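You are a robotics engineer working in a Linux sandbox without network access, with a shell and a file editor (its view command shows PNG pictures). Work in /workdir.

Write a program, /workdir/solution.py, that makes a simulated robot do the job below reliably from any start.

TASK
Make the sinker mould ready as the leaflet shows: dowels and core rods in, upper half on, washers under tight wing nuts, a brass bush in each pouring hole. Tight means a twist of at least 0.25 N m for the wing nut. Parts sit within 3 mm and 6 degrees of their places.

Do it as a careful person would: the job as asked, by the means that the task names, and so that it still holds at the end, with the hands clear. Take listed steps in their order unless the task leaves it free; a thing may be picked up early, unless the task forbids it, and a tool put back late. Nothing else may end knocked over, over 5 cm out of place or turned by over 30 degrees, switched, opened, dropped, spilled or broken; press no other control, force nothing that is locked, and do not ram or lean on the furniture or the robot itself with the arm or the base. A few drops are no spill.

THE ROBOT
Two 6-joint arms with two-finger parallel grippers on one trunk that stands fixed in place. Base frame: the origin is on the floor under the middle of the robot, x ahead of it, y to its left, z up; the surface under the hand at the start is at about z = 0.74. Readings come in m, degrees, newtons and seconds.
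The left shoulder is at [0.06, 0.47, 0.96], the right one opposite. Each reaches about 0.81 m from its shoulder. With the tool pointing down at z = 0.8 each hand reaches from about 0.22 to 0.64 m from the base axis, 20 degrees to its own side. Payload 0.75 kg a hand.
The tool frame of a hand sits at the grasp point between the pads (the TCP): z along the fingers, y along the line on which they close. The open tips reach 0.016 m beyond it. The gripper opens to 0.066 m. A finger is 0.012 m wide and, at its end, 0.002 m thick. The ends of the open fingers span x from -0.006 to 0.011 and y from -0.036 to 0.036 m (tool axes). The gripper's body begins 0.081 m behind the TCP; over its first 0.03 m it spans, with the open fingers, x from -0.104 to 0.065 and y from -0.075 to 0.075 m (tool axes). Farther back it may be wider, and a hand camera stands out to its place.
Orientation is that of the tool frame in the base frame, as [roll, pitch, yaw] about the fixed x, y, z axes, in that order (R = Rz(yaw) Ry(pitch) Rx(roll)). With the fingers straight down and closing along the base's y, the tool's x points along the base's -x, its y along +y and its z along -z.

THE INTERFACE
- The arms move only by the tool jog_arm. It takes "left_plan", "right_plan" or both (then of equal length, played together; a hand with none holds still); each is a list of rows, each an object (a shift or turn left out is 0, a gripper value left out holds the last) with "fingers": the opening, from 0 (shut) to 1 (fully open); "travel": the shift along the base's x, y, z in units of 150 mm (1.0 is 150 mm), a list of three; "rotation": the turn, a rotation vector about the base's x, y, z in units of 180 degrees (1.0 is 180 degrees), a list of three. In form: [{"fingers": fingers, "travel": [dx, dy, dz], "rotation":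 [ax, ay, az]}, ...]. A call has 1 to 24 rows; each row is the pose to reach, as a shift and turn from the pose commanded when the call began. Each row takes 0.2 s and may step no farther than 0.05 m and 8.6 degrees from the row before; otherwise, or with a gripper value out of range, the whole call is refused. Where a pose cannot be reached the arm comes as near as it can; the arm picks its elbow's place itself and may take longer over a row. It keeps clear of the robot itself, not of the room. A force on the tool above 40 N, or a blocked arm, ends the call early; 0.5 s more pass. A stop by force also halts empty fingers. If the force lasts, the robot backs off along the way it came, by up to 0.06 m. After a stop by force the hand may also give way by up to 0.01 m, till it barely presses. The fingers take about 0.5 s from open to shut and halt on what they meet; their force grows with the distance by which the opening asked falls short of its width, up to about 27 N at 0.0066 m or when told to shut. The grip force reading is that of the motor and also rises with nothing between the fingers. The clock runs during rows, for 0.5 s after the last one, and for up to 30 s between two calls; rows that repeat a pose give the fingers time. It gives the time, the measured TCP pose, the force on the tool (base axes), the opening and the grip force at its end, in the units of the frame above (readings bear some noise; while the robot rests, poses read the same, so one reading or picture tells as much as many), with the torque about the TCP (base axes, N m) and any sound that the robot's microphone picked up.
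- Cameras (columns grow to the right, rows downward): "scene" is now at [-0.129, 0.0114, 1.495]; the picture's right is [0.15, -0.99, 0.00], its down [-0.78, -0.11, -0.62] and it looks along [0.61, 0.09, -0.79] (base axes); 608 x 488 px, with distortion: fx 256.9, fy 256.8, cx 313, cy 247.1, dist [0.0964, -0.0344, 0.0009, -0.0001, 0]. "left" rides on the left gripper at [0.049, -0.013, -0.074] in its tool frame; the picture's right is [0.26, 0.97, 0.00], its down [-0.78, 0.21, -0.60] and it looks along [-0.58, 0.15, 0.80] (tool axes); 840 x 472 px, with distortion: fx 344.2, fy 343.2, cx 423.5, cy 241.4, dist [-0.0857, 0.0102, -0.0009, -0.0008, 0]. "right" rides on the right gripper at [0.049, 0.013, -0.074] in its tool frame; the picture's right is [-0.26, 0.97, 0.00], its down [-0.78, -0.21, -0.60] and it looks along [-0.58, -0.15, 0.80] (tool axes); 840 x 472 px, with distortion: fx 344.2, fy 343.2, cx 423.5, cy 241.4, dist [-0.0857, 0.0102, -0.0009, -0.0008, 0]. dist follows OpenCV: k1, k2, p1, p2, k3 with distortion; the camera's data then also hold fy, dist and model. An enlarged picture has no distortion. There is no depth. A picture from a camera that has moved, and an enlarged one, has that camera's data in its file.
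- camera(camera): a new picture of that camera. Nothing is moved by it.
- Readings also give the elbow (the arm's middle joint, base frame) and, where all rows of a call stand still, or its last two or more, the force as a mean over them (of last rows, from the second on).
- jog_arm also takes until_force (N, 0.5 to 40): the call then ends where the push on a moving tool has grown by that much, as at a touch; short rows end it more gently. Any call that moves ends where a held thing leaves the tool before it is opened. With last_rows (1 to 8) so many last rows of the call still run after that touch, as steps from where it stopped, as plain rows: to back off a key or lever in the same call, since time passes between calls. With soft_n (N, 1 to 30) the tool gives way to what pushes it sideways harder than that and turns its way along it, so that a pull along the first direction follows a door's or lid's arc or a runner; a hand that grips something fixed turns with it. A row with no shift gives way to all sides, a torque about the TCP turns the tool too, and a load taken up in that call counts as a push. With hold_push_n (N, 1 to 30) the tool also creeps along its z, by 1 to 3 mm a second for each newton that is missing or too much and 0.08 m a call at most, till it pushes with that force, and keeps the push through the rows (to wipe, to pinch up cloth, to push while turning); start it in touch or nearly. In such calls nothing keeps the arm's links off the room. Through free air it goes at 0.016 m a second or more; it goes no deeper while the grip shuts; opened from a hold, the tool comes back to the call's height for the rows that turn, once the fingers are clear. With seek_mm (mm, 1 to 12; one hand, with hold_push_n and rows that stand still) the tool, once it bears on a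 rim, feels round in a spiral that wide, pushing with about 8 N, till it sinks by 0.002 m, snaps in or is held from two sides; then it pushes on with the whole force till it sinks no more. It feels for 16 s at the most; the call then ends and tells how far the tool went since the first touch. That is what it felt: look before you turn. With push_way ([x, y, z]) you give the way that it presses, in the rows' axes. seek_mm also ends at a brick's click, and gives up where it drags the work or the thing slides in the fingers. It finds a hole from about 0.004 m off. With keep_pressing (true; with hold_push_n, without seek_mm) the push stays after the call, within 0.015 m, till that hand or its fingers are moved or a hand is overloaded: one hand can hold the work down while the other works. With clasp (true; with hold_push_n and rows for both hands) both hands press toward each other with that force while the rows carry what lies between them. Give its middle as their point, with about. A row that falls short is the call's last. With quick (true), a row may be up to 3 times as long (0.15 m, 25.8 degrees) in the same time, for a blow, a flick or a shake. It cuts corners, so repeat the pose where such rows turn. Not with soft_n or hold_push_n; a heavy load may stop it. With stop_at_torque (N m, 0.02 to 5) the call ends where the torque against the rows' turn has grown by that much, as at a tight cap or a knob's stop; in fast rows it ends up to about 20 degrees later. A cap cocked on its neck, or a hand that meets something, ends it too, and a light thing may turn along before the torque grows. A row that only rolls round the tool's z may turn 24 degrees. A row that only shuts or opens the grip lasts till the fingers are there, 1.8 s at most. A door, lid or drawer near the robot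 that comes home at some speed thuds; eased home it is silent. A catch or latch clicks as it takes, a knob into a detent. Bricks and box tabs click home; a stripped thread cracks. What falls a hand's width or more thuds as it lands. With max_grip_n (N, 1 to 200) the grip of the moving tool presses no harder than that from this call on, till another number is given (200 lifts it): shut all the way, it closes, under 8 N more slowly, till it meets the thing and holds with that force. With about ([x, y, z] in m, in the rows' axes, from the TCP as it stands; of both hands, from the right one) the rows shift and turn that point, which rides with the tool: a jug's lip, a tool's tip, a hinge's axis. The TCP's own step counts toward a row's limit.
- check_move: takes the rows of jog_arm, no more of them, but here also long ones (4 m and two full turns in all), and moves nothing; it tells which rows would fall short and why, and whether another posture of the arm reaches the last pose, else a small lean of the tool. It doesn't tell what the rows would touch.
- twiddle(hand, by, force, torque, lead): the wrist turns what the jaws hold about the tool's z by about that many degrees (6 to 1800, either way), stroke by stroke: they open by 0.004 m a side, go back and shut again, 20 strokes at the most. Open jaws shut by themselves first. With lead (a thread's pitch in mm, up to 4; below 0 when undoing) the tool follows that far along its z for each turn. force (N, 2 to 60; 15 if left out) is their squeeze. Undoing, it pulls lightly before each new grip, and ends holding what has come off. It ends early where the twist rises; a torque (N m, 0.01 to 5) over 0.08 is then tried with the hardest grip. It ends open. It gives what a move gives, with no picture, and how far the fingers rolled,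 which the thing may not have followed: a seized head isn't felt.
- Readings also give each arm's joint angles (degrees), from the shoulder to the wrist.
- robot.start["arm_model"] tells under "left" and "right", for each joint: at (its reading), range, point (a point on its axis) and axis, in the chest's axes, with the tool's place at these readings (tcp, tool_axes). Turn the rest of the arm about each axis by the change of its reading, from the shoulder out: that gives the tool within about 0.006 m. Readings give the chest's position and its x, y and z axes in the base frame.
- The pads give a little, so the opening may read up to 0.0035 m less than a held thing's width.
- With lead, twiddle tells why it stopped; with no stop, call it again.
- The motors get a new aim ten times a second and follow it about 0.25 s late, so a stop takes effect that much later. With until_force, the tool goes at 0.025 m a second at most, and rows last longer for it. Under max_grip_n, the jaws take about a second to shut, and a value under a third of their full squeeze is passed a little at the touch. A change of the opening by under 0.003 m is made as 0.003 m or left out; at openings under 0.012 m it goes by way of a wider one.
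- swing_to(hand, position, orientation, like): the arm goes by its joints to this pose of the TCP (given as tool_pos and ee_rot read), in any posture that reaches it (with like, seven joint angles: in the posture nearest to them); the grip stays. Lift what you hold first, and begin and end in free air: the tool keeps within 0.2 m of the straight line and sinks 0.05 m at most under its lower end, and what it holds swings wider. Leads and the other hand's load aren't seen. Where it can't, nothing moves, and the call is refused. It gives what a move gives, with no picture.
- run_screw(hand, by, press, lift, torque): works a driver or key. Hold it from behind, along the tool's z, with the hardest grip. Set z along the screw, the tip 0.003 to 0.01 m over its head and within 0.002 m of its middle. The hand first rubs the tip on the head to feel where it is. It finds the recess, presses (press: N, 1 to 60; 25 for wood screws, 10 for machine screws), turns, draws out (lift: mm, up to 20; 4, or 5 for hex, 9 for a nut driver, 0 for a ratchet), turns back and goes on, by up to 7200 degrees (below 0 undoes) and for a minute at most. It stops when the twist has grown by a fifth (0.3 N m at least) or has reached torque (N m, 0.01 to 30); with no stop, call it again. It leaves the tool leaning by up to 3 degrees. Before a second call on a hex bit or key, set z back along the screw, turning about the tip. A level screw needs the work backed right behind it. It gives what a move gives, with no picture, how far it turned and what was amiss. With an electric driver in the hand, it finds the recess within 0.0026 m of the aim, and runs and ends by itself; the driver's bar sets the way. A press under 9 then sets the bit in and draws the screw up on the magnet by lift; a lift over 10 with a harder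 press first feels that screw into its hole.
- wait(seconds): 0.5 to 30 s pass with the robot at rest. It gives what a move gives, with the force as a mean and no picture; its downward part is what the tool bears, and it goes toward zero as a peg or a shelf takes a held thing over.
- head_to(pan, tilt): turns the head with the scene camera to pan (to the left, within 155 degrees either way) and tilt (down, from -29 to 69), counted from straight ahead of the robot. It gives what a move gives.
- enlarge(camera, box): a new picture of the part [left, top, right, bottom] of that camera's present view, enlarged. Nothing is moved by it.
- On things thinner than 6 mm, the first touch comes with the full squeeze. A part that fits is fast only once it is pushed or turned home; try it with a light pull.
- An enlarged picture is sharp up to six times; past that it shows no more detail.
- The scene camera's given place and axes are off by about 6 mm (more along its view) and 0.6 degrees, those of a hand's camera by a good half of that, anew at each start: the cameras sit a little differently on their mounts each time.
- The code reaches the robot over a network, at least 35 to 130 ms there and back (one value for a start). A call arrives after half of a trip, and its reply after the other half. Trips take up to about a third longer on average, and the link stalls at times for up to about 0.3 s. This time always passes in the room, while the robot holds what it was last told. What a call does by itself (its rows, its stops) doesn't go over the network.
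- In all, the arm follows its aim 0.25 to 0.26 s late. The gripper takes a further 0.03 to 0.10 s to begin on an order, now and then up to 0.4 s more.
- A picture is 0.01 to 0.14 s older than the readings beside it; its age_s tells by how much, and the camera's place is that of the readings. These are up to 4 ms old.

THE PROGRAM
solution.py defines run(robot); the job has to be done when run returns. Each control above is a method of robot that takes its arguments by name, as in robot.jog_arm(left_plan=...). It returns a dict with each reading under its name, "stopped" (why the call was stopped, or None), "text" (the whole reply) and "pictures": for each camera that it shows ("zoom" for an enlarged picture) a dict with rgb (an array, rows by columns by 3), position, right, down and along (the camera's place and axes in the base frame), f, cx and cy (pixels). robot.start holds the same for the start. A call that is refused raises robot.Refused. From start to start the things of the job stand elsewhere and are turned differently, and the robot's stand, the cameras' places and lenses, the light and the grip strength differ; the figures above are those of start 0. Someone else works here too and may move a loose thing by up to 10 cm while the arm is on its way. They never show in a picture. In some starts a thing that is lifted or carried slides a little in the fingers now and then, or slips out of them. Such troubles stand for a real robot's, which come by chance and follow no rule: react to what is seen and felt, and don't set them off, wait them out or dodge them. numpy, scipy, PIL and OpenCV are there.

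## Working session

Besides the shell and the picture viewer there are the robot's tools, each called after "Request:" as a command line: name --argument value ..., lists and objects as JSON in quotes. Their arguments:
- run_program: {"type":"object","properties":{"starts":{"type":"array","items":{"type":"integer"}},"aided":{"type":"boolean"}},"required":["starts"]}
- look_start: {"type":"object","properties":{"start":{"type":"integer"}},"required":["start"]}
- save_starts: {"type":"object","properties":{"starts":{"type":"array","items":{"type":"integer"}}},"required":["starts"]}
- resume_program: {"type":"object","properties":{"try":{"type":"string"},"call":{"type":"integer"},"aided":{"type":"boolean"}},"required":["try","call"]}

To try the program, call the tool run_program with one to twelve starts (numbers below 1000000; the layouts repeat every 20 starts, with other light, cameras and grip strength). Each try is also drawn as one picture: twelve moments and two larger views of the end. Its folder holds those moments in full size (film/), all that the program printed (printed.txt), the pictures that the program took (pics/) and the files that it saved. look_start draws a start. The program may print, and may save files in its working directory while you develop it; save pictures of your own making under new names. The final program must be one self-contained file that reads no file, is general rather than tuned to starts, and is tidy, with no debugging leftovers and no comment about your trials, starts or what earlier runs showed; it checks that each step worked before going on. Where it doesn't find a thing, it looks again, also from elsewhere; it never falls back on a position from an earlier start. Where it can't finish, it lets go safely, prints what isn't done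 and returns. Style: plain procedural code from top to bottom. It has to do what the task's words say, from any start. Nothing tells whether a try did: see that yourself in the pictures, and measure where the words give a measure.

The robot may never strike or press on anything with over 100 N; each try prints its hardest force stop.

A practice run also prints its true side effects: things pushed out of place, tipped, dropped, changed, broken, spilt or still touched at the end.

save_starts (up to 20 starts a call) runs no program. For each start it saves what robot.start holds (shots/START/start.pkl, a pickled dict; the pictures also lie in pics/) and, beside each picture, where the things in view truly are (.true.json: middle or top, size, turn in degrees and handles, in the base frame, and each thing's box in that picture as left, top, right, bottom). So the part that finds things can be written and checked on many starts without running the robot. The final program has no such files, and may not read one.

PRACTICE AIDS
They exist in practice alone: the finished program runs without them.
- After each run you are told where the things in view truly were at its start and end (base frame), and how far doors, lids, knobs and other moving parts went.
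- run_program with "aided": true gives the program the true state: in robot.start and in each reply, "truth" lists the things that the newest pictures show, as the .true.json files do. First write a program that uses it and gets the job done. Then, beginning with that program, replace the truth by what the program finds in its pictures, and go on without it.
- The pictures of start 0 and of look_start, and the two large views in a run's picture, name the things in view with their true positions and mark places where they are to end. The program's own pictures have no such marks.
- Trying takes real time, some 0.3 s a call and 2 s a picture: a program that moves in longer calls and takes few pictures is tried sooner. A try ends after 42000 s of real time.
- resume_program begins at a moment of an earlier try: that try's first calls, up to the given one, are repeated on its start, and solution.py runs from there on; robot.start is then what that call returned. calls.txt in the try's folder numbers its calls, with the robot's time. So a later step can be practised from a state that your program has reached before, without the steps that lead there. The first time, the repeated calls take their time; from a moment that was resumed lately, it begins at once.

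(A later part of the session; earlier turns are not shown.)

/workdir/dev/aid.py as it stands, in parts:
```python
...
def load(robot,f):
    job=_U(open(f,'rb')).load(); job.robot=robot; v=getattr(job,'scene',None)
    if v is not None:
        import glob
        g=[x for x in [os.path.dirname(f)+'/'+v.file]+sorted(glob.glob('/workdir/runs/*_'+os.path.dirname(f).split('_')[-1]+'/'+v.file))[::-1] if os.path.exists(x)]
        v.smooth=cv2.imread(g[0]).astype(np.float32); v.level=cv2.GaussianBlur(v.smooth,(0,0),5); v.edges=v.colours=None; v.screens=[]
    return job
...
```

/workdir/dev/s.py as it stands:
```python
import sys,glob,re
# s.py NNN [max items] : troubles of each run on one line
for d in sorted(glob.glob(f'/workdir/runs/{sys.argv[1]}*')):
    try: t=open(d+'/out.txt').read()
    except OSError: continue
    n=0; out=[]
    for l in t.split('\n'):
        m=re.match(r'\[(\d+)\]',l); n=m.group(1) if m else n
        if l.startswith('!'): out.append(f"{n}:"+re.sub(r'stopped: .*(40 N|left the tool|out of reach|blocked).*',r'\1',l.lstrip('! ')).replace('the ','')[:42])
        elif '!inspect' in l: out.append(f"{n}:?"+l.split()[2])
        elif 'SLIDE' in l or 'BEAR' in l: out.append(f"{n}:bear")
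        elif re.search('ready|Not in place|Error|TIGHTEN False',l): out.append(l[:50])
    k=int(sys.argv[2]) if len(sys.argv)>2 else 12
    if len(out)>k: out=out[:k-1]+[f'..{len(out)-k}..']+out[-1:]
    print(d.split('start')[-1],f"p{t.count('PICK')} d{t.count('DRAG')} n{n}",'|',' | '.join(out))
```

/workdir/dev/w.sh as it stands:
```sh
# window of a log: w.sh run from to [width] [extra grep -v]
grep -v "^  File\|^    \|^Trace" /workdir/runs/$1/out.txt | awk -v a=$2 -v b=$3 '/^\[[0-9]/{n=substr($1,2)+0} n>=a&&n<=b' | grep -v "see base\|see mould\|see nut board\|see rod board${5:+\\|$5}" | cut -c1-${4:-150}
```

Request:
run_program --starts '[251,243,241,271,244,245,246,248,252,253,256,242]' --aided true

```text
start 251: the program ran to its end; ended at 1520 s after 1097 calls; force stops 0; side effects: none; picture: runs/046_start251/film.png
truly, at the start (base frame, m): sinker mould base middle [0.527, -0.035, 0.77], turned -88.0 degrees; core rod middle [0.408, 0.397, 0.758], turned -46.0 degrees; brass sprue bush middle [0.591, 0.378, 0.763], turned 5.0 degrees; core rod middle [0.445, 0.327, 0.758], turned -93.0 degrees; brass sprue bush middle [0.522, 0.438, 0.751], turned -14.0 degrees; core rod middle [0.444, 0.265, 0.758], turned -90.0 degrees; brass sprue bush middle [0.555, 0.265, 0.765], turned -90.0 degrees; core rod middle [0.444, 0.219, 0.758], turned -90.0 degrees; brass sprue bush middle [0.517, 0.209, 0.763], turned 95.0 degrees; core rod middle [0.353, 0.125, 0.751], turned 122.0 degrees; brass sprue bush middle [0.562, 0.126, 0.754], turned 158.0 degrees; upper mould half middle [0.555, -0.325, 0.76], turned -90.0 degrees; steel dowel middle [0.437, -0.358, 0.767], turned -168.0 degrees; thick washer middle [0.425, -0.235, 0.761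], turned -90.0 degrees; steel dowel middle [0.497, -0.272, 0.767], turned -49.0 degrees; thick washer middle [0.425, -0.295, 0.761], turned -90.0 degrees
truly, at the end (base frame, m): sinker mould base middle [0.346, -0.01, 0.77], turned -97.0 degrees; core rod middle [0.342, -0.077, 0.772], turned -97.0 degrees; brass sprue bush middle [0.368, 0.023, 0.791], turned -43.0 degrees; core rod middle [0.36, 0.057, 0.772], turned -97.0 degrees; brass sprue bush middle [0.364, -0.012, 0.791], turned -29.0 degrees; core rod middle [0.355, 0.024, 0.772], turned -97.0 degrees; brass sprue bush middle [0.36, -0.045, 0.791], turned 82.0 degrees; core rod middle [0.346, -0.044, 0.772], turned -97.0 degrees; brass sprue bush middle [0.356, -0.078, 0.791], turned -145.0 degrees; core rod middle [0.351, -0.01, 0.772], turned -98.0 degrees; brass sprue bush middle [0.373, 0.056, 0.791], turned -161.0 degrees; upper mould half middle [0.364, -0.011, 0.78], turned -97.0 degrees; steel dowel middle [0.368, -0.102, 0.772], turned -143.0 degrees; thick washer middle [0.377, 0.094, 0.79], turned -159.0 degrees; steel dowel middle [0.39, 0.075, 0.772], turned -76.0 degrees; thick washer middle [0.351, -0.117, 0.79], turned -58.0 degrees

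start 243: the program ran to its end; ended at 1377 s after 969 calls; force stops 0; side effects: none; picture: runs/046_start243/film.png
truly, at the start (base frame, m): sinker mould base middle [0.529, 0.058, 0.77], turned -90.0 degrees; core rod middle [0.509, 0.48, 0.758], turned -16.0 degrees; brass sprue bush middle [0.424, 0.432, 0.751], turned -97.0 degrees; core rod middle [0.5, 0.405, 0.758], turned -92.0 degrees; brass sprue bush middle [0.409, 0.394, 0.751], turned 88.0 degrees; core rod middle [0.499, 0.359, 0.758], turned -92.0 degrees; brass sprue bush middle [0.609, 0.356, 0.765], turned -92.0 degrees; core rod middle [0.497, 0.313, 0.758], turned -92.0 degrees; brass sprue bush middle [0.608, 0.31, 0.765], turned -92.0 degrees; core rod middle [0.43, 0.51, 0.758], turned 36.0 degrees; brass sprue bush middle [0.557, 0.519, 0.751], turned -177.0 degrees; upper mould half middle [0.605, -0.225, 0.76], turned -90.0 degrees; steel dowel middle [0.665, -0.29, 0.745], turned 90.0 degrees; thick washer middle [0.475, -0.135, 0.761], turned -90.0 degrees; steel dowel middle [0.692, -0.269, 0.755], turned -62.0 degrees; thick washer middle [0.475, -0.195, 0.761], turned -90.0 degrees
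truly, at the end (base frame, m): sinker mould base middle [0.44, 0.064, 0.77], turned -107.0 degrees; core rod middle [0.436, 0.03, 0.772], turned -107.0 degrees; brass sprue bush middle [0.477, 0.124, 0.791], turned 160.0 degrees; core rod middle [0.445, 0.063, 0.772], turned -107.0 degrees; brass sprue bush middle [0.448, 0.026, 0.791], turned -98.0 degrees; core rod middle [0.465, 0.128, 0.772], turned -107.0 degrees; brass sprue bush middle [0.458, 0.059, 0.791], turned -127.0 degrees; core rod middle [0.455, 0.096, 0.772], turned -107.0 degrees; brass sprue bush middle [0.467, 0.092, 0.791], turned -158.0 degrees; core rod middle [0.425, -0.002, 0.772], turned -107.0 degrees; brass sprue bush middle [0.438, -0.007, 0.791], turned 22.0 degrees; upper mould half middle [0.457, 0.059, 0.78], turned -107.0 degrees; thick washer middle [0.488, 0.161, 0.79], turned 11.0 degrees; steel dowel middle [0.446, -0.031, 0.772], turned -40.0 degrees; thick washer middle [0.427, -0.043, 0.79], turned -53.0 degrees; wing nut middle [0.427, -0.043, 0.803], turned -166.0 degrees

start 241: the program ran to its end; ended at 1759 s after 1220 calls; force stops 0; side effects: none; picture: runs/046_start241/film.png
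truly, at the start (base frame, m): sinker mould base middle [0.5, 0.012, 0.77], turned -12.0 degrees; core rod middle [0.503, 0.426, 0.758], turned -115.0 degrees; brass sprue bush middle [0.575, 0.472, 0.751], turned 2.0 degrees; core rod middle [0.676, 0.424, 0.751], turned -55.0 degrees; brass sprue bush middle [0.478, 0.357, 0.763], turned 145.0 degrees; core rod middle [0.494, 0.315, 0.758], turned -90.0 degrees; brass sprue bush middle [0.605, 0.315, 0.765], turned -90.0 degrees; core rod middle [0.494, 0.269, 0.758], turned -90.0 degrees; brass sprue bush middle [0.408, 0.445, 0.751], turned -88.0 degrees; core rod middle [0.423, 0.209, 0.746], turned -5.0 degrees; brass sprue bush middle [0.585, 0.163, 0.751], turned -179.0 degrees; upper mould half middle [0.561, -0.241, 0.76], turned -80.0 degrees; steel dowel middle [0.678, -0.318, 0.755], turned 129.0 degrees; thick washer middle [0.418, -0.174, 0.761], turned -80.0 degrees; steel dowel middle [0.461, -0.227, 0.767], turned -68.0 degrees; thick washer middle [0.428, -0.233, 0.761], turned -80.0 degrees
truly, at the end (base frame, m): sinker mould base middle [0.444, 0.04, 0.77], turned 59.0 degrees; core rod middle [0.422, 0.014, 0.772], turned 60.0 degrees; brass sprue bush middle [0.394, -0.01, 0.791], turned -122.0 degrees; core rod middle [0.441, 0.042, 0.772], turned 60.0 degrees; brass sprue bush middle [0.412, 0.02, 0.791], turned 106.0 degrees; core rod middle [0.456, 0.073, 0.772], turned 60.0 degrees; brass sprue bush middle [0.446, 0.079, 0.791], turned -117.0 degrees; core rod middle [0.474, 0.101, 0.772], turned 59.0 degrees; brass sprue bush middle [0.463, 0.108, 0.791], turned 22.0 degrees; core rod middle [0.404, -0.016, 0.772], turned 60.0 degrees; brass sprue bush middle [0.429, 0.049,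 0.791], turned 178.0 degrees; upper mould half middle [0.428, 0.05, 0.78], turned 60.0 degrees; steel dowel middle [0.461, 0.133, 0.772], turned -153.0 degrees; thick washer middle [0.483, 0.14, 0.79], turned -62.0 degrees; steel dowel middle [0.37, -0.02, 0.772], turned -29.0 degrees; thick washer middle [0.375, -0.042, 0.79], turned -54.0 degrees

start 271: the program ran to its end; ended at 1484 s after 1031 calls; force stops 0; side effects: none; picture: runs/046_start271/film.png
truly, at the start (base frame, m): sinker mould base middle [0.527, -0.035, 0.77], turned -88.0 degrees; core rod middle [0.408, 0.397, 0.758], turned -46.0 degrees; brass sprue bush middle [0.591, 0.378, 0.763], turned 5.0 degrees; core rod middle [0.445, 0.327, 0.758], turned -93.0 degrees; brass sprue bush middle [0.522, 0.438, 0.751], turned -14.0 degrees; core rod middle [0.444, 0.265, 0.758], turned -90.0 degrees; brass sprue bush middle [0.555, 0.265, 0.765], turned -90.0 degrees; core rod middle [0.444, 0.219, 0.758], turned -90.0 degrees; brass sprue bush middle [0.517, 0.209, 0.763], turned 95.0 degrees; core rod middle [0.353, 0.125, 0.751], turned 122.0 degrees; brass sprue bush middle [0.562, 0.126, 0.754], turned 158.0 degrees; upper mould half middle [0.555, -0.325, 0.76], turned -90.0 degrees; steel dowel middle [0.437, -0.358, 0.767], turned -168.0 degrees; thick washer middle [0.425, -0.235, 0.761], turned -90.0 degrees; steel dowel middle [0.497, -0.272, 0.767], turned -49.0 degrees; thick washer middle [0.425, -0.295, 0.761], turned -90.0 degrees
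truly, at the end (base frame, m): sinker mould base middle [0.343, -0.008, 0.77], turned -91.0 degrees; core rod middle [0.345, -0.076, 0.772], turned -91.0 degrees; brass sprue bush middle [0.361, 0.059, 0.791], turned -77.0 degrees; core rod middle [0.347, 0.025, 0.772], turned -91.0 degrees; brass sprue bush middle [0.361, -0.043, 0.791], turned -9.0 degrees; core rod middle [0.348, 0.059, 0.772], turned -91.0 degrees; brass sprue bush middle [0.361, 0.025, 0.791], turned -132.0 degrees; core rod middle [0.347, -0.009, 0.772], turned -91.0 degrees; brass sprue bush middle [0.36, -0.077, 0.791], turned 159.0 degrees; core rod middle [0.346, -0.042, 0.772], turned -91.0 degrees; brass sprue bush middle [0.361, -0.009, 0.791], turned -178.0 degrees; upper mould half middle [0.361, -0.009, 0.78], turned -91.0 degrees; steel dowel middle [0.377, 0.08, 0.772], turned 76.0 degrees; thick washer middle [0.362, 0.098, 0.79], turned -170.0 degrees; steel dowel middle [0.374, -0.098, 0.772], turned -28.0 degrees; thick washer middle [0.359, -0.115, 0.79], turned -64.0 degrees

start 244: the program ran to its end; ended at 1548 s after 1075 calls; force stops 0; side effects: none; picture: runs/046_start244/film.png
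truly, at the start (base frame, m): sinker mould base middle [0.52, -0.041, 0.77], turned 16.0 degrees; core rod middle [0.636, 0.389, 0.758], turned -122.0 degrees; brass sprue bush middle [0.529, 0.424, 0.751], turned 6.0 degrees; core rod middle [0.485, 0.31, 0.758], turned -85.0 degrees; brass sprue bush middle [0.571, 0.315, 0.763], turned 63.0 degrees; core rod middle [0.489, 0.264, 0.758], turned -85.0 degrees; brass sprue bush middle [0.599, 0.274, 0.765], turned -85.0 degrees; core rod middle [0.493, 0.218, 0.758], turned -85.0 degrees; brass sprue bush middle [0.479, 0.423, 0.751], turned -177.0 degrees; core rod middle [0.412, 0.139, 0.746], turned 28.0 degrees; brass sprue bush middle [0.398, 0.395, 0.751], turned 146.0 degrees; upper mould half middle [0.604, -0.338, 0.76], turned -93.0 degrees; steel dowel middle [0.654, -0.393, 0.755], turned -107.0 degrees; thick washer middle [0.479, -0.241, 0.761], turned -93.0 degrees; steel dowel middle [0.431, -0.422, 0.767], turned -80.0 degrees; thick washer middle [0.476, -0.301, 0.761], turned -93.0 degrees
truly, at the end (base frame, m): sinker mould base middle [0.405, -0.01, 0.77], turned 88.0 degrees; core rod middle [0.4, -0.009, 0.772], turned 88.0 degrees; brass sprue bush middle [0.385, -0.076, 0.791], turned 125.0 degrees; core rod middle [0.402, 0.025, 0.772], turned 88.0 degrees; brass sprue bush middle [0.388, 0.026, 0.791], turned 28.0 degrees; core rod middle [0.4, -0.043, 0.772], turned 88.0 degrees; brass sprue bush middle [0.387, -0.008, 0.791], turned -148.0 degrees; core rod middle [0.398, -0.077, 0.772], turned 88.0 degrees; brass sprue bush middle [0.387, -0.042, 0.791], turned 165.0 degrees; core rod middle [0.402, 0.059, 0.772], turned 88.0 degrees; brass sprue bush middle [0.389, 0.06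, 0.791], turned 83.0 degrees; upper mould half middle [0.387, -0.008, 0.78], turned 88.0 degrees; steel dowel middle [0.376, 0.081, 0.772], turned -35.0 degrees; thick washer middle [0.391, 0.097, 0.79], turned 163.0 degrees; steel dowel middle [0.37, -0.097, 0.772], turned 23.0 degrees; thick washer middle [0.383, -0.115, 0.79], turned -65.0 degrees

start 245: the program ran to its end; ended at 1411 s after 1026 calls; force stops 1, the hardest at 40 N; side effects: none; picture: runs/046_start245/film.png
truly, at the start (base frame, m): sinker mould base middle [0.567, 0.062, 0.77], turned 97.0 degrees; core rod middle [0.615, 0.532, 0.751], turned 5.0 degrees; brass sprue bush middle [0.605, 0.457, 0.765], turned -90.0 degrees; core rod middle [0.508, 0.419, 0.758], turned -78.0 degrees; brass sprue bush middle [0.404, 0.496, 0.751], turned -103.0 degrees; core rod middle [0.494, 0.365, 0.758], turned -90.0 degrees; brass sprue bush middle [0.605, 0.365, 0.765], turned -90.0 degrees; core rod middle [0.494, 0.319, 0.758], turned -90.0 degrees; brass sprue bush middle [0.605, 0.319, 0.765], turned -90.0 degrees; core rod middle [0.459, 0.25, 0.758], turned -78.0 degrees; brass sprue bush middle [0.566, 0.272, 0.763], turned -108.0 degrees; upper mould half middle [0.601, -0.261, 0.76], turned 98.0 degrees; steel dowel middle [0.409, -0.201, 0.755], turned 84.0 degrees; thick washer middle [0.475, -0.135, 0.761], turned -90.0 degrees; steel dowel middle [0.411, -0.242, 0.755], turned -142.0 degrees; thick washer middle [0.475, -0.195, 0.761], turned -90.0 degrees
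truly, at the end (base frame, m): sinker mould base middle [0.378, 0.046, 0.77], turned 91.0 degrees; core rod middle [0.376, -0.021, 0.772], turned 92.0 degrees; brass sprue bush middle [0.36, 0.047, 0.791], turned -169.0 degrees; core rod middle [0.372, 0.081, 0.772], turned 91.0 degrees; brass sprue bush middle [0.363, -0.021, 0.791], turned 75.0 degrees; core rod middle [0.371, 0.115, 0.772], turned 91.0 degrees; brass sprue bush middle [0.359, 0.081, 0.791], turned -127.0 degrees; core rod middle [0.373, 0.047, 0.772], turned 92.0 degrees; brass sprue bush middle [0.358, 0.115, 0.791], turned -170.0 degrees; core rod middle [0.375, 0.013, 0.772], turned 92.0 degrees; brass sprue bush middle [0.361, 0.013, 0.791], turned -147.0 degrees; upper mould half middle [0.36, 0.047, 0.78], turned 92.0 degrees; steel dowel middle [0.348, -0.043, 0.772], turned -169.0 degrees; thick washer middle [0.358, 0.152, 0.79], turned -129.0 degrees; thick washer middle [0.362, -0.06, 0.79], turned -50.0 degrees; wing nut middle [0.358, 0.152, 0.803], turned 113.0 degrees

start 246: the program ran to its end; ended at 1525 s after 1048 calls; force stops 1, the hardest at 40 N; side effects: none; picture: runs/046_start246/film.png
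truly, at the start (base frame, m): sinker mould base middle [0.483, 0.085, 0.77], turned 17.0 degrees; core rod middle [0.513, 0.533, 0.75], turned -16.0 degrees; brass sprue bush middle [0.531, 0.451, 0.763], turned 167.0 degrees; core rod middle [0.444, 0.411, 0.758], turned -90.0 degrees; brass sprue bush middle [0.515, 0.271, 0.763], turned 27.0 degrees; core rod middle [0.444, 0.365, 0.758], turned -90.0 degrees; brass sprue bush middle [0.555, 0.365, 0.765], turned -90.0 degrees; core rod middle [0.444, 0.319, 0.758], turned -90.0 degrees; brass sprue bush middle [0.616, 0.483, 0.751], turned -79.0 degrees; core rod middle [0.388, 0.259, 0.764], turned -53.0 degrees; brass sprue bush middle [0.352, 0.454, 0.751], turned 83.0 degrees; upper mould half middle [0.555, -0.225, 0.76], turned -90.0 degrees; steel dowel middle [0.366, -0.281, 0.755], turned -79.0 degrees; thick washer middle [0.425, -0.135, 0.761], turned -90.0 degrees; steel dowel middle [0.422, -0.329, 0.767], turned -3.0 degrees; thick washer middle [0.425, -0.195, 0.761], turned -90.0 degrees
truly, at the end (base frame, m): sinker mould base middle [0.423, 0.037, 0.77], turned 47.0 degrees; core rod middle [0.442, 0.066, 0.772], turned 48.0 degrees; brass sprue bush middle [0.456, 0.1, 0.791], turned -178.0 degrees; core rod middle [0.397, 0.015, 0.772], turned 47.0 degrees; brass sprue bush middle [0.434, 0.074, 0.791], turned 3.0 degrees; core rod middle [0.374, -0.009, 0.772], turned 47.0 degrees; brass sprue bush middle [0.388, 0.025, 0.791], turned -131.0 degrees; core rod middle [0.465, 0.091, 0.772], turned 47.0 degrees; brass sprue bush middle [0.41, 0.05, 0.791], turned -176.0 degrees; core rod middle [0.421, 0.04, 0.772], turned 48.0 degrees; brass sprue bush middle [0.365, -0.001, 0.791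], turned 135.0 degrees; upper mould half middle [0.411, 0.05, 0.78], turned 47.0 degrees; steel dowel middle [0.459, 0.125, 0.772], turned 164.0 degrees; thick washer middle [0.481, 0.127, 0.79], turned -155.0 degrees; steel dowel middle [0.339, -0.006, 0.772], turned 64.0 degrees; thick washer middle [0.338, -0.028, 0.79], turned -70.0 degrees

start 248: the program ran to its end; ended at 1370 s after 993 calls; force stops 1, the hardest at 41 N; side effects: none; picture: runs/046_start248/film.png
truly, at the start (base frame, m): sinker mould base middle [0.384, -0.027, 0.77], turned -130.0 degrees; core rod middle [0.394, 0.357, 0.758], turned -90.0 degrees; brass sprue bush middle [0.317, 0.318, 0.751], turned 134.0 degrees; core rod middle [0.394, 0.311, 0.758], turned -90.0 degrees; brass sprue bush middle [0.505, 0.311, 0.765], turned -90.0 degrees; core rod middle [0.394, 0.265, 0.758], turned -90.0 degrees; brass sprue bush middle [0.505, 0.265, 0.765], turned -90.0 degrees; core rod middle [0.394, 0.219, 0.758], turned -90.0 degrees; brass sprue bush middle [0.469, 0.215, 0.763], turned 93.0 degrees; core rod middle [0.449, 0.418, 0.751], turned 48.0 degrees; brass sprue bush middle [0.466, 0.306, 0.763], turned 82.0 degrees; upper mould half middle [0.505, -0.325, 0.76], turned -90.0 degrees; steel dowel middle [0.405, -0.42, 0.767], turned 70.0 degrees; thick washer middle [0.375, -0.235, 0.761], turned -90.0 degrees; steel dowel middle [0.303, -0.311, 0.755], turned -137.0 degrees; thick washer middle [0.375, -0.295, 0.761], turned -90.0 degrees
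truly, at the end (base frame, m): sinker mould base middle [0.346, -0.011, 0.77], turned -119.0 degrees; core rod middle [0.318, -0.073, 0.772], turned -119.0 degrees; brass sprue bush middle [0.33, -0.079, 0.791], turned -139.0 degrees; core rod middle [0.351, -0.014, 0.772], turned -119.0 degrees; brass sprue bush middle [0.379, 0.01, 0.791], turned -130.0 degrees; core rod middle [0.367, 0.017, 0.772], turned -119.0 degrees; brass sprue bush middle [0.346, -0.049, 0.791], turned -119.0 degrees; core rod middle [0.383, 0.047, 0.772], turned -119.0 degrees; brass sprue bush middle [0.363, -0.019, 0.791], turned -145.0 degrees; core rod middle [0.333, -0.043, 0.772], turned -119.0 degrees; brass sprue bush middle [0.396, 0.04, 0.791], turned -27.0 degrees; upper mould half middle [0.363, -0.02, 0.78], turned -119.0 degrees; steel dowel middle [0.332, -0.105, 0.772], turned 90.0 degrees; thick washer middle [0.31, -0.113, 0.79], turned -69.0 degrees; steel dowel middle [0.419, 0.051, 0.772], turned 172.0 degrees; thick washer middle [0.413, 0.073, 0.79], turned -70.0 degrees

start 252: the program ran to its end; ended at 1427 s after 1024 calls; force stops 0; side effects: none; picture: runs/046_start252/film.png
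truly, at the start (base frame, m): sinker mould base middle [0.449, -0.074, 0.77], turned -10.0 degrees; core rod middle [0.455, 0.39, 0.758], turned -37.0 degrees; brass sprue bush middle [0.562, 0.138, 0.763], turned -175.0 degrees; core rod middle [0.355, 0.382, 0.746], turned 152.0 degrees; brass sprue bush middle [0.63, 0.365, 0.751], turned -89.0 degrees; core rod middle [0.444, 0.265, 0.758], turned -90.0 degrees; brass sprue bush middle [0.555, 0.265, 0.765], turned -90.0 degrees; core rod middle [0.444, 0.219, 0.758], turned -90.0 degrees; brass sprue bush middle [0.423, 0.302, 0.763], turned 148.0 degrees; core rod middle [0.444, 0.173, 0.758], turned -90.0 degrees; brass sprue bush middle [0.529, 0.175, 0.763], turned -172.0 degrees; upper mould half middle [0.561, -0.326, 0.76], turned -90.0 degrees; steel dowel middle [0.416, -0.408, 0.767], turned -28.0 degrees; thick washer middle [0.431, -0.235, 0.761], turned -90.0 degrees; steel dowel middle [0.366, -0.346, 0.755], turned -84.0 degrees; thick washer middle [0.431, -0.295, 0.761], turned -90.0 degrees
truly, at the end (base frame, m): sinker mould base middle [0.342, -0.011, 0.77], turned -92.0 degrees; core rod middle [0.348, -0.011, 0.772], turned -91.0 degrees; brass sprue bush middle [0.359, -0.046, 0.791], turned 153.0 degrees; core rod middle [0.345, -0.079, 0.772], turned -93.0 degrees; brass sprue bush middle [0.358, -0.08, 0.791], turned -114.0 degrees; core rod middle [0.344, -0.045, 0.772], turned -92.0 degrees; brass sprue bush middle [0.362, 0.057, 0.791], turned -144.0 degrees; core rod middle [0.35, 0.057, 0.772], turned -91.0 degrees; brass sprue bush middle [0.361, 0.022, 0.791], turned 110.0 degrees; core rod middle [0.348, 0.022, 0.772], turned -92.0 degrees; brass sprue bush middle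 [0.361, -0.012, 0.791], turned 155.0 degrees; upper mould half middle [0.36, -0.012, 0.78], turned -92.0 degrees; steel dowel middle [0.372, -0.101, 0.772], turned 10.0 degrees; thick washer middle [0.363, 0.094, 0.79], turned -163.0 degrees; steel dowel middle [0.379, 0.077, 0.772], turned 144.0 degrees; thick washer middle [0.356, -0.117, 0.79], turned -62.0 degrees

start 253: the program ran to its end; ended at 1504 s after 1058 calls; force stops 0; side effects: none; picture: runs/046_start253/film.png
truly, at the start (base frame, m): sinker mould base middle [0.488, -0.031, 0.77], turned -35.0 degrees; core rod middle [0.45, 0.36, 0.758], turned -88.0 degrees; brass sprue bush middle [0.482, 0.444, 0.751], turned -21.0 degrees; core rod middle [0.452, 0.314, 0.758], turned -88.0 degrees; brass sprue bush middle [0.634, 0.393, 0.751], turned 91.0 degrees; core rod middle [0.453, 0.268, 0.758], turned -88.0 degrees; brass sprue bush middle [0.564, 0.272, 0.765], turned -88.0 degrees; core rod middle [0.455, 0.222, 0.758], turned -88.0 degrees; brass sprue bush middle [0.565, 0.226, 0.765], turned -88.0 degrees; core rod middle [0.418, 0.177, 0.758], turned -65.0 degrees; brass sprue bush middle [0.523, 0.192, 0.763], turned 168.0 degrees; upper mould half middle [0.555, -0.325, 0.76], turned -90.0 degrees; steel dowel middle [0.474, -0.421, 0.767], turned -73.0 degrees; thick washer middle [0.425, -0.235, 0.761], turned -90.0 degrees; steel dowel middle [0.355, -0.39, 0.755], turned -4.0 degrees; thick washer middle [0.425, -0.295, 0.761], turned -90.0 degrees
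truly, at the end (base frame, m): sinker mould base middle [0.346, -0.006, 0.77], turned -88.0 degrees; core rod middle [0.35, 0.028, 0.772], turned -88.0 degrees; brass sprue bush middle [0.365, -0.039, 0.791], turned -135.0 degrees; core rod middle [0.352, -0.074, 0.772], turned -89.0 degrees; brass sprue bush middle [0.366, -0.074, 0.791], turned -60.0 degrees; core rod middle [0.348, 0.062, 0.772], turned -89.0 degrees; brass sprue bush middle [0.363, 0.028, 0.791], turned -119.0 degrees; core rod middle [0.351, -0.006, 0.772], turned -89.0 degrees; brass sprue bush middle [0.364, -0.006, 0.791], turned -155.0 degrees; core rod middle [0.351, -0.04, 0.772], turned -89.0 degrees; brass sprue bush middle [0.362, 0.063, 0.791], turned 139.0 degrees; upper mould half middle [0.364, -0.006, 0.78], turned -88.0 degrees; steel dowel middle [0.381, -0.094, 0.772], turned -34.0 degrees; thick washer middle [0.36, 0.101, 0.79], turned 179.0 degrees; steel dowel middle [0.376, 0.084, 0.772], turned -119.0 degrees; thick washer middle [0.367, -0.111, 0.79], turned -72.0 degrees

start 256: the program ran to its end; ended at 1578 s after 1051 calls; force stops 0; side effects: none; picture: runs/046_start256/film.png
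truly, at the start (base frame, m): sinker mould base middle [0.531, 0.017, 0.77], turned -68.0 degrees; core rod middle [0.67, 0.426, 0.746], turned -104.0 degrees; brass sprue bush middle [0.458, 0.407, 0.763], turned 138.0 degrees; core rod middle [0.536, 0.472, 0.746], turned -9.0 degrees; brass sprue bush middle [0.419, 0.346, 0.752], turned 168.0 degrees; core rod middle [0.494, 0.315, 0.758], turned -90.0 degrees; brass sprue bush middle [0.605, 0.315, 0.765], turned -90.0 degrees; core rod middle [0.494, 0.269, 0.758], turned -90.0 degrees; brass sprue bush middle [0.416, 0.242, 0.751], turned 11.0 degrees; core rod middle [0.531, 0.22, 0.758], turned -96.0 degrees; brass sprue bush middle [0.605, 0.223, 0.765], turned -90.0 degrees; upper mould half middle [0.609, -0.284, 0.76], turned -90.0 degrees; steel dowel middle [0.417, -0.293, 0.745], turned 91.0 degrees; thick washer middle [0.479, -0.193, 0.761], turned -90.0 degrees; steel dowel middle [0.471, -0.379, 0.767], turned -124.0 degrees; thick washer middle [0.479, -0.253, 0.761], turned -90.0 degrees
truly, at the end (base frame, m): sinker mould base middle [0.396, 0.036, 0.77], turned -93.0 degrees; core rod middle [0.397, -0.032, 0.772], turned 177.0 degrees; brass sprue bush middle [0.416, 0.069, 0.791], turned 104.0 degrees; core rod middle [0.4, 0.002, 0.772], turned -3.0 degrees; brass sprue bush middle [0.418, 0.103, 0.791], turned 107.0 degrees; core rod middle [0.404, 0.103, 0.772], turned -93.0 degrees; brass sprue bush middle [0.414, 0.035, 0.791], turned -151.0 degrees; core rod middle [0.399, 0.036, 0.772], turned -93.0 degrees; brass sprue bush middle [0.413, 0.001, 0.791], turned -24.0 degrees; core rod middle [0.403, 0.069, 0.772], turned -93.0 degrees; brass sprue bush middle [0.411, -0.033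, 0.791], turned -155.0 degrees; upper mould half middle [0.414, 0.035, 0.78], turned -93.0 degrees; steel dowel middle [0.433, 0.123, 0.772], turned -31.0 degrees; thick washer middle [0.419, 0.141, 0.79], turned -67.0 degrees; steel dowel middle [0.425, -0.055, 0.772], turned -98.0 degrees; thick washer middle [0.41, -0.071, 0.79], turned -63.0 degrees

start 242: the program ran to its end; ended at 1512 s after 1047 calls; force stops 0; side effects: none; picture: runs/046_start242/film.png
truly, at the start (base frame, m): sinker mould base middle [0.462, 0.137, 0.77], turned 39.0 degrees; core rod middle [0.521, 0.541, 0.758], turned 91.0 degrees; brass sprue bush middle [0.435, 0.594, 0.751], turned -56.0 degrees; core rod middle [0.448, 0.463, 0.758], turned -90.0 degrees; brass sprue bush middle [0.521, 0.498, 0.763], turned -88.0 degrees; core rod middle [0.448, 0.417, 0.758], turned -90.0 degrees; brass sprue bush middle [0.559, 0.418, 0.765], turned -90.0 degrees; core rod middle [0.449, 0.371, 0.758], turned -90.0 degrees; brass sprue bush middle [0.527, 0.331, 0.763], turned 7.0 degrees; core rod middle [0.449, 0.325, 0.758], turned -90.0 degrees; brass sprue bush middle [0.6, 0.542, 0.763], turned -67.0 degrees; upper mould half middle [0.555, -0.175, 0.76], turned -90.0 degrees; steel dowel middle [0.368, -0.205, 0.755], turned -1.0 degrees; thick washer middle [0.425, -0.085, 0.761], turned -90.0 degrees; steel dowel middle [0.492, -0.115, 0.767], turned 84.0 degrees; thick washer middle [0.425, -0.145, 0.761], turned -90.0 degrees
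truly, at the end (base frame, m): sinker mould base middle [0.335, 0.095, 0.77], turned 93.0 degrees; core rod middle [0.326, 0.162, 0.772], turned 92.0 degrees; brass sprue bush middle [0.316, 0.128, 0.791], turned 52.0 degrees; core rod middle [0.327, 0.129, 0.772], turned 93.0 degrees; brass sprue bush middle [0.314, 0.162, 0.791], turned -11.0 degrees; core rod middle [0.334, 0.027, 0.772], turned 94.0 degrees; brass sprue bush middle [0.321, 0.027, 0.791], turned -135.0 degrees; core rod middle [0.329, 0.095, 0.772], turned 93.0 degrees; brass sprue bush middle [0.319, 0.061, 0.791], turned -37.0 degrees; core rod middle [0.331, 0.06, 0.772], turned 93.0 degrees; brass sprue bush middle [0.318, 0.095, 0.791], turned -134.0 degrees; upper mould half middle [0.317, 0.094, 0.78], turned 93.0 degrees; steel dowel middle [0.307, 0.004, 0.772], turned 89.0 degrees; thick washer middle [0.311, 0.2, 0.79], turned 121.0 degrees; steel dowel middle [0.297, 0.182, 0.772], turned 48.0 degrees; thick washer middle [0.323, -0.013, 0.79], turned -68.0 degrees
```

```bash
cd /workdir; python3 dev/s.py 046 14; for d in runs/046_*; do echo $d $(tail -1 $d/out.txt); done
```

```text
241 p26 d7 n1217 | 382:no steady grip for rod | 707:out of left hand's reach | 1158:left arm left tool | The mould is ready.
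242 p23 d4 n1044 | 933:left arm left tool | The mould is ready.
243 p22 d2 n966 | The mould is ready.
244 p23 d6 n1072 | The mould is ready.
245 p20 d3 n1023 | 661:right arm 40 N | The mould is ready.
246 p22 d2 n1045 | 665:right arm 40 N | The mould is ready.
248 p22 d1 n990 | 206:rod is not where it was | 486:washer does not sit right | 673:right arm stopped: stopped (right hand): f | The mould is ready.
251 p24 d3 n1094 | 422:right arm left tool | 816:left arm left tool | 880:left arm left tool | The mould is ready.
252 p20 d5 n1021 | The mould is ready.
253 p22 d6 n1055 | 305:rod is not where it was | The mould is ready.
256 p20 d8 n1048 | The mould is ready.
271 p22 d3 n1028 | The mould is ready.
runs/046_start241 The mould is ready.
runs/046_start242 The mould is ready.
runs/046_start243 The mould is ready.
runs/046_start244 The mould is ready.
runs/046_start245 The mould is ready.
runs/046_start246 The mould is ready.
runs/046_start248 The mould is ready.
runs/046_start251 The mould is ready.
runs/046_start252 The mould is ready.
runs/046_start253 The mould is ready.
runs/046_start256 The mould is ready.
runs/046_start271 The mould is ready.
```

```bash
cd /workdir; bash dev/w.sh 046_start245 645 670 170; echo; bash dev/w.sh 046_start246 650 672 170; echo; bash dev/w.sh 046_start248 660 680 170
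```

```text
[648] TIGHTEN True [0.21, 0.57, 0.66, 0.02, 0.01]
[649]   jaws 58.0 -> 57.8 N 0.1
[651]   on stud 2.7 yaw 113 (110) tilt 0
[651] SEATED nut#13 [-0.1, -0.1, 2.7] 0.2
[651] PICK nut#14 [398.4, -328.4, 748.4] up [0.03, 1.0, 0.01] right grip 29 cost 31.7/0.2
[654]   see nut  NOT SEEN [0.0, 0.0, 0.0, 0.0, 0.0, 0.0] tilt 89
[656]   see nut  NOT SEEN [0.0, 0.0, 0.0, 0.0, 0.0, 0.0] tilt 90
[658]   see nut  0.75 w165 [-0.0, -0.1, -0.3, -0.3, -1.3, 0.1] tilt 121
[660]   see nut  0.74 w164 [0.3, 0.1, 0.2, 0.2, -0.6, -0.5] tilt 122
[661]   jaws 19.4 -> 19.8 N 0.0
!! the right arm stopped: stopped in row 1 (right hand): the force on the tool passed its limit at 40 N (the readings are from after the stop); the commanded pose is now 
[667] CLEAR
[668]   jaws 15.9 -> 15.6 N 0.0

[650]   jaws 22.0 -> 22.1 N 0.0
[653]   jaws 58.0 -> 58.4 N 0.0
[656]   on stud 3.2 yaw 123 (120) tilt 0
[658]   jaws 22.0 -> 22.4 N 0.1
[661]   jaws 58.0 -> 57.8 N 0.1
[664]   on stud 2.6 yaw 123 (123) tilt 0
[665]   jaws 22.0 -> 21.8 N 0.0
!! the right arm stopped: stopped (right hand): the force on the tool passed its limit at 40 N (the readings are from after the stop); the commanded pose is now the measu
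[669] CLEAR
[670]   jaws 29.1 -> 29.0 N 0.2

[663] TIGHTEN True [0.6, 0.72, 0.17]
[664]   jaws 58.0 -> 58.1 N 0.0
[666]   on stud 2.1 yaw 167 (158) tilt 0
[666] SEATED nut#13 [0.2, -0.2, 2.1] 0.1
[666] PICK nut#14 [315.7, -373.0, 750.3] up [0.38, 0.92, -0.04] right grip 21 cost 32.0/0.6
[668]   see nut  0.80 w165 [-0.0, 0.1, -0.0, -0.3, 0.1, -0.3] tilt 92
[670]   see nut  0.79 w166 [-0.1, -0.1, -0.0, 1.4, -0.1, 0.2] tilt 93
[672]   see nut  0.78 w150 [0.3, -0.1, 0.1, 1.9, 0.2, 0.8] tilt 93
[673]   jaws 16.4 -> 15.9 N 0.0
!! the right arm stopped: stopped (right hand): the force on the tool passed its limit at 41 N (the readings are from after the stop); the commanded pose is now the measu
[678] CLEAR
```

```bash
cd /workdir; cat src/p2_forms.py; cat dev/w.sh; cat dev/raw.py | head -30
```

```text
# The mould base has its origin under the middle of its plate, x along the row of cavities and the ledge at -y.
BLOCK_Y, PLATE_TOP, BLOCK_TOP, UPPER_TOP, STUD_TOP = 18, 9.7, 32, 48, 60
STUD_X, DOWEL_X, DOWEL_Y = (-106, 106), (-89, 89), 15
CAVITY_X = (-68, -34, 0, 34, 68)
BOARD_TOP = 12


def base_pieces():
    y, z = BLOCK_Y, BLOCK_TOP
    pieces = [box(-130, 130, -55, 55, 0, PLATE_TOP, (0.05, 0.3, 0.5), "dark"),
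              box(-84, 84, -45, y - 26, PLATE_TOP, 25, (0.1, 0.3, 0.3), "dark"),
              box(-120, 120, y - 26, y + 26, PLATE_TOP, z, (0.3, 1, 1), "grey"),
              box(-84, 84, -45, -41.5, 25, 28, (0, 0.3, 0.3))]
    for i, x in enumerate(CAVITY_X):
        pieces.append(mark(oval(x, y, z, 6.5 + 0.74 * i, 9.7 + 1.1 * i), trust=0.7))
        pieces += [mark([(x + s, y + t * 16, z), (x + s, y + t * 25, z)], trust=0.5, closed=False)
                   for s in (-2.15, 2.15) for t in (-1, 1)]
    pieces += [round_bar(x, y, z, STUD_TOP - 0.5, 3.9, trust=(0.3, 0.7, 0.3)) for x in STUD_X]
    pieces += [mark(oval(x, y + DOWEL_Y, z, 5.1)) for x in DOWEL_X]
    pieces += [mark([(x, y - 26, 11), (x, y - 26, z - 1)], -EY, closed=False) for x in (-112, -100)]
    return pieces


def upper_pieces(y, z):
    """The upper half with its middle at y and z."""
    holes = [(x, y, 5.2) for x in CAVITY_X] + [(x, y, 4.7) for x in STUD_X] + [(x, y + DOWEL_Y, 5.3) for x in DOWEL_X]
    return [box(-120, 120, y - 26, y + 26, z - 8, z + 8, (0.3, 1, 1)),
            box(-120, 120, y - 26, y + 26, z + 7, z + 8, (0, 0, 0), "grey"),
            box(-112, -100, y - 25.9, y - 17, z + 7, z + 8.05, (0, 0, 1), "red"),
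            *[mark(oval(*middle, z + 8, r)) for *middle, r in holes]]


def nut_board_form():
    return shape(6, box(-130, 130, -110, 110, 0, BOARD_TOP, (0, 0.3, 1), "wood"),
                 box(-45, 45, -25, 1, BOARD_TOP, 22, (0.2, 0.5, 0.7)),
                 *[mark(oval(x, -12, 22, 5.6), trust=1.5) for x in (-25, 25)],
                 *[round_bar(x, -65, BOARD_TOP, 16.6, 2.6, trust=(0, 0.3, 0.3)) for x in (30, 90)],
                 *[round_bar(x, -65, BOARD_TOP, top, r, trust=(0, 0, 0)) for x in (-30, -90) for top, r in ((19, 7), (23, 2.6))])


def rod_board_form():
    return shape(6, box(-130, 130, -110, 110, 0, BOARD_TOP, (0, 0.3, 1), "wood"),
                 box(-115, 115, 52, 78, BOARD_TOP, 22, (0.2, 0.5, 0.7)),
                 box(-115, 115, -15, -9, BOARD_TOP, 16.5, (0.1, 0.3, 0.3)),
                 *[mark(oval(46 * i, 65, 22, 5.6), trust=1.5) for i in range(-2, 3)])


def nut_form():
    wing = np.array([(7.5, 0, -8.5), (18.2, 0, -0.4), (19.1, 0, 5.3), (17.3, 0, 9.2), (11.7, 0, 9.5), (6.7, 0, 0.6)])
    return shape(1.3, round_bar(0, 0, -10, -0.6, 7.8, colour="grey"),
                 *[loft(wing * [s, 1, 1] - 1.8 * EY, wing * [s, 1, 1] + 1.8 * EY, colour="grey") for s in (-1, 1)],
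                 mark(oval(0, 0, -10, 4.55), -EZ, 0.7), mark(oval(0, 0, -0.6, 4.55), EZ, 0.7))


def finger_form(side):
    """One finger in the tool's axes with the jaws shut; only its tip is true enough to be fitted."""
    mirror = np.array([1, side, 1])
    tip = np.array([(-1.75, 0, 16.7), (8.1, 0, 16.7), (8.1, 1.7, 16.7), (-1.75, 1.7, 16.7)]) * mirror
    waist = np.array([(-9.75, 2.2, -6.3), (12.85, 2.4, -6.3), (12.7, 11.7, -6.3), (-9.75, 11.7, -6.3)]) * mirror
    root = 2 * waist - tip
    heel = np.array([(-27, 7, -60), (21, 7, -60), (21, 38, -60), (-27, 38, -60)]) * mirror
    knuckle = [oval(8, -48, y, 18, count=12)[:, [0, 2, 1]] * mirror for y in (6, 28)]
    return shape(0.9, loft(waist, tip, True, (0, 1, 1)),
                 *[loft(*ends, trust=(0, 0, 0)) for ends in ((root, waist), (heel, root), knuckle)])


# A small part has its origin in its middle and z along its axis: up when it is seated, for a rod toward its tip.
FORMS = {
    "base": shape(4, *base_pieces()), "upper": shape(4, *upper_pieces(0, 0)),
    "mould": shape(4, *base_pieces(), *upper_pieces(BLOCK_Y, UPPER_TOP - 8)),
    "nut board": nut_board_form(), "rod board": rod_board_form(), "nut": nut_form(),
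    "dowel": shape(1.5, round_bar(0, 0, -13, 13, 4.9, trust=(0.3, 1, 0.3), colour="dark"),
                   *[round_bar(0, 0, 13 * end, 15 * end, 4.9, 3.5, (0, 1, 0.8), "dark") for end in (-1, 1)]),
    "washer": shape(1.5, round_bar(0, 0, -2, 2, 10.9, colour="dark"),
                    mark(oval(0, 0, 2, 4.5), EZ, 0.5), mark(oval(0, 0, -2, 4.5), -EZ, 0.5)),
    "rod": shape(2.5, dict(box(-6.5, 6.5, -6.5, 6.5, -44, -14, colour="orange"), rounding=1.15),
                 round_bar(0, 0, -14, 44, 2, trust=(0.3, 1, 0.7), colour="dark")),
    "bush": shape(2, round_bar(0, 0, -3.4, 11.2, 10.8, colour="brass"),
                  round_bar(0, 0, -11, -3.4, 4.5, trust=(1, 1, 0.3), colour="brass"),
                  mark(oval(0, 0, 11.2, 9.35), EZ), mark(oval(0, 0, -11, 2.5), -EZ)),
    "lettering": shape(50, box(-34, 34, BLOCK_Y - 24, BLOCK_Y - 14.5, UPPER_TOP - 0.1, UPPER_TOP)),
    "finger -": finger_form(-1), "finger +": finger_form(1),
    "gripper": shape(50, box(-115, 66, -22, 22, -130, -72), box(-25, 30, -80, 80, -130, -70),
                     box(-45, 45, -45, 45, -260, -100)),
}
# The base is called the mould once the upper half is on it.
BOARDS = ("nut board", "rod board")
FITTINGS = ("base", *BOARDS, "mould")
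LARGE = FITTINGS + ("upper",)
ROUND = ("bush", "dowel", "washer")
PARTS = dict(dowel=2, rod=5, upper=1, washer=2, nut=2, bush=5)

# Where the parts belong, in the axes of the base.
SEATS = {"dowel": [pose(MM * np.array([x, BLOCK_Y + DOWEL_Y, BLOCK_TOP])) for x in DOWEL_X],
         "rod": [pose(MM * np.array([x, 4.5, BLOCK_TOP])) @ spin(0, -np.pi / 2) for x in CAVITY_X],
         "upper": [pose(MM * np.array([0, BLOCK_Y, UPPER_TOP - 8]))],
         "washer": [pose(MM * np.array([x, BLOCK_Y, UPPER_TOP + 2])) for x in STUD_X],
         "nut": [pose(MM * np.array([x, BLOCK_Y, UPPER_TOP + 14])) for x in STUD_X],
         "bush": [pose(MM * np.array([x, BLOCK_Y, UPPER_TOP + 3.4])) for x in CAVITY_X]}
# window of a log: w.sh run from to [width] [extra grep -v]
grep -v "^  File\|^    \|^Trace" /workdir/runs/$1/out.txt | awk -v a=$2 -v b=$3 '/^\[[0-9]/{n=substr($1,2)+0} n>=a&&n<=b' | grep -v "see base\|see mould\|see nut board\|see rod board${5:+\\|$5}" | cut -c1-${4:-150}
import sys,cv2,numpy as np,glob
# raw.py run cols scale n[:x0,y0,x1,y1] ... raw zoom pictures by overlay number
run,cols,sc=sys.argv[1],int(sys.argv[2]),float(sys.argv[3]); ims=[]
for a in sys.argv[4:]:
    n,*b=a.split(':'); r=run
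    if '/' in n: r,n=n.split('/')
    f=[f for f in glob.glob(f'/workdir/runs/{r}/pics/*_zoom.png') if int(f.split('/')[-1].split('_')[0])==int(n)]
    im=(255*(cv2.imread(f[0])/255)**.7).astype(np.uint8)
    if b: x0,y0,x1,y1=map(int,b[0].split(',')); im=im[y0:y1,x0:x1]
    im=cv2.resize(im,None,fx=sc,fy=sc,interpolation=cv2.INTER_AREA if sc<1 else cv2.INTER_CUBIC); cv2.putText(im,n,(4,16),0,.5,(0,255,255)); ims.append(im)
h=max(i.shape[0] for i in ims); w=max(i.shape[1] for i in ims); W=np.zeros((h*((len(ims)+cols-1)//cols),w*cols,3),np.uint8)
for k,i in enumerate(ims): W[(k//cols)*h:(k//cols)*h+i.shape[0],(k%cols)*w:(k%cols)*w+i.shape[1]]=i
cv2.imwrite('/workdir/m.png',W)
```

```bash
cd /workdir; cat > dev/cl.py <<'E'
import pickle,sys,numpy as np
# cl.py run from to : raw calls
run,a,b=sys.argv[1],int(sys.argv[2]),int(sys.argv[3])
L=[e for e in pickle.load(open(f'/workdir/runs/{run}/log.pkl','rb')) if e[0]!='note']
for i in range(a,b+1):
    n,k,r=L[i]
    h=k.get('hand') or ('left' if 'left_plan' in k else 'right' if 'right_plan' in k else None)
    if not h: print(i,n); continue
    x={a:b for a,b in k.items() if not a.endswith('_plan') and a not in('hand','like','orientation','position')}
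    aim=(np.array(k['position'])*1e3).round(1).tolist() if 'position' in k else f"{len(k[h+'_plan'])} rows"
    print(i,n[:5],h[0],aim,x or '',(np.array(r[h+'_tool_pos'])*1e3).round(1).tolist(),r[h+'_ee_rot'],'F',r[h+'_wrist_force'],'M',r[h+'_moment'],'op',r[h+'_opening'],(r['stopped'] or '')[:50])
E
python3 dev/cl.py 046_start245 659 669; echo; python3 dev/cl.py 046_start246 663 670; echo; python3 dev/cl.py 046_start248 671 679
```

```text
659 jog_a r 6 rows  [379.0, -425.5, 776.7] [147.4, -14.0, 119.7] F [-7.2, -0.1, 4.3] M [0.22, -0.03, 0.07] op 0.0198 
660 enlarge
661 jog_a r 1 rows  [379.5, -425.5, 776.7] [147.4, -14.0, 119.7] F [-6.3, 0.0, 5.2] M [0.2, -0.02, 0.1] op 0.0198 
662 swing r [382.5, -423.0, 779.2]  [382.4, -423.1, 775.6] [147.0, -12.5, 119.0] F [4.4, -1.0, -0.8] M [0.21, -0.05, 0.13] op 0.0198 
663 swing r [388.0, -422.8, 772.9]  [382.9, -422.6, 770.4] [146.6, -13.9, 119.3] F [-7.1, 1.7, 4.8] M [-0.22, 0.07, -0.16] op 0.0198 
664 swing r [393.6, -422.3, 775.2]  [385.9, -421.6, 768.0] [147.3, -12.4, 118.6] F [-3.5, -0.7, -1.1] M [0.18, -0.09, 0.1] op 0.0198 
665 swing r [395.0, -421.2, 773.2]  [387.6, -420.8, 767.0] [148.0, -11.9, 117.9] F [-4.7, -1.9, 0.3] M [0.22, -0.08, 0.11] op 0.0198 
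666 swing r [391.4, -421.1, 766.0]  [387.1, -420.4, 764.5] [146.6, -13.6, 119.3] F [-7.5, 1.6, 4.7] M [-0.22, 0.09, -0.16] op 0.0198 
667 jog_a r 1 rows  [388.0, -419.5, 765.4] [146.0, -13.6, 119.9] F [0.4, 1.7, 2.0] M [-0.26, 0.0, -0.05] op 0.0099 stopped in row 1 (right hand): the force on the to
668 jog_a r 1 rows  [388.3, -419.7, 765.5] [146.0, -13.6, 119.7] F [0.6, -0.3, -1.0] M [0.07, -0.03, 0.01] op 0.0156 
669 jog_a r 11 rows  [348.4, -438.1, 846.8] [145.3, -13.7, 120.3] F [8.4, -0.8, -7.1] M [-0.23, -0.08, -0.15] op 0.0156 

663 swing r [346.1, -28.9, 833.8]  [340.0, -34.9, 817.2] [-180.0, 2.2, -57.6] F [-4.1, -6.7, -1.4] M [-0.2, 0.2, -0.01] op 0.0578 
664 enlarge
665 jog_a r 1 rows  [341.1, -34.2, 817.5] [-179.7, 2.3, -57.6] F [-1.5, -2.2, -0.6] M [-0.17, 0.15, -0.05] op 0.0218 
666 jog_a r 21 rows {'stop_at_torque': 0.3} [345.3, -36.9, 818.1] [179.2, -1.8, 135.4] F [-4.2, -8.9, 0.6] M [0.12, -0.24, 0.23] op 0.0231 
667 jog_a r 7 rows {'stop_at_torque': 0.3} [341.4, -46.0, 817.4] [-178.0, 0.7, 81.0] F [-1.8, -1.5, 0.3] M [0.01, 0.07, -0.05] op 0.0304 stopped in row 7 (right hand): the torque grew by 
668 swing r [346.1, -28.9, 833.8]  [341.8, -45.6, 817.2] [-178.1, 0.5, 81.3] F [-10.2, -20.7, 7.0] M [-0.31, 0.09, 0.09] op 0.0228 
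669 swing r [346.1, -28.9, 833.8]  [341.5, -46.0, 817.3] [-178.1, 0.7, 80.5] F [-2.3, -4.1, -0.3] M [0.2, -0.04, -0.09] op 0.0231 stopped (right hand): the force on the tool passed
670 jog_a r 1 rows  [341.9, -46.4, 817.3] [-178.3, 0.8, 80.6] F [-2.0, -3.2, -0.4] M [0.13, -0.04, -0.02] op 0.029 

671 jog_a r 6 rows  [323.5, -370.6, 780.6] [178.0, -9.1, 162.7] F [1.9, 1.0, 4.4] M [-0.07, 0.23, 0.07] op 0.0159 
672 enlarge
673 jog_a r 1 rows  [323.1, -370.8, 780.4] [178.0, -9.2, 162.6] F [1.2, 0.9, 4.4] M [-0.08, 0.24, 0.03] op 0.0159 
674 swing r [326.6, -370.4, 780.3]  [324.4, -370.2, 776.8] [176.3, -7.9, 163.0] F [3.8, 1.6, 0.7] M [-0.08, 0.25, 0.09] op 0.0159 
675 swing r [329.1, -369.6, 773.2]  [324.6, -370.2, 772.1] [176.9, -9.1, 163.0] F [-7.4, -0.7, 1.9] M [-0.01, -0.25, 0.0] op 0.0159 
676 swing r [326.8, -369.5, 772.5]  [325.7, -370.1, 771.4] [176.1, -7.7, 162.9] F [2.6, 0.2, 14.5] M [-0.23, 0.35, 0.05] op 0.0162 
677 swing r [329.2, -370.1, 766.2]  [326.1, -369.8, 771.3] [176.5, -9.0, 163.0] F [-14.4, -3.6, 24.8] M [-0.19, -0.11, -0.05] op 0.0162 
678 swing r [330.5, -368.6, 761.4]  [325.9, -369.8, 771.4] [176.7, -9.3, 162.9] F [-1.6, -1.6, 6.9] M [-0.04, -0.22, -0.05] op 0.0159 stopped (right hand): the force on the tool passed
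679 jog_a r 11 rows  [328.7, -370.5, 863.9] [175.8, -8.7, 162.9] F [0.7, 0.0, -7.3] M [0.11, -0.24, -0.06] op 0.0159 
```

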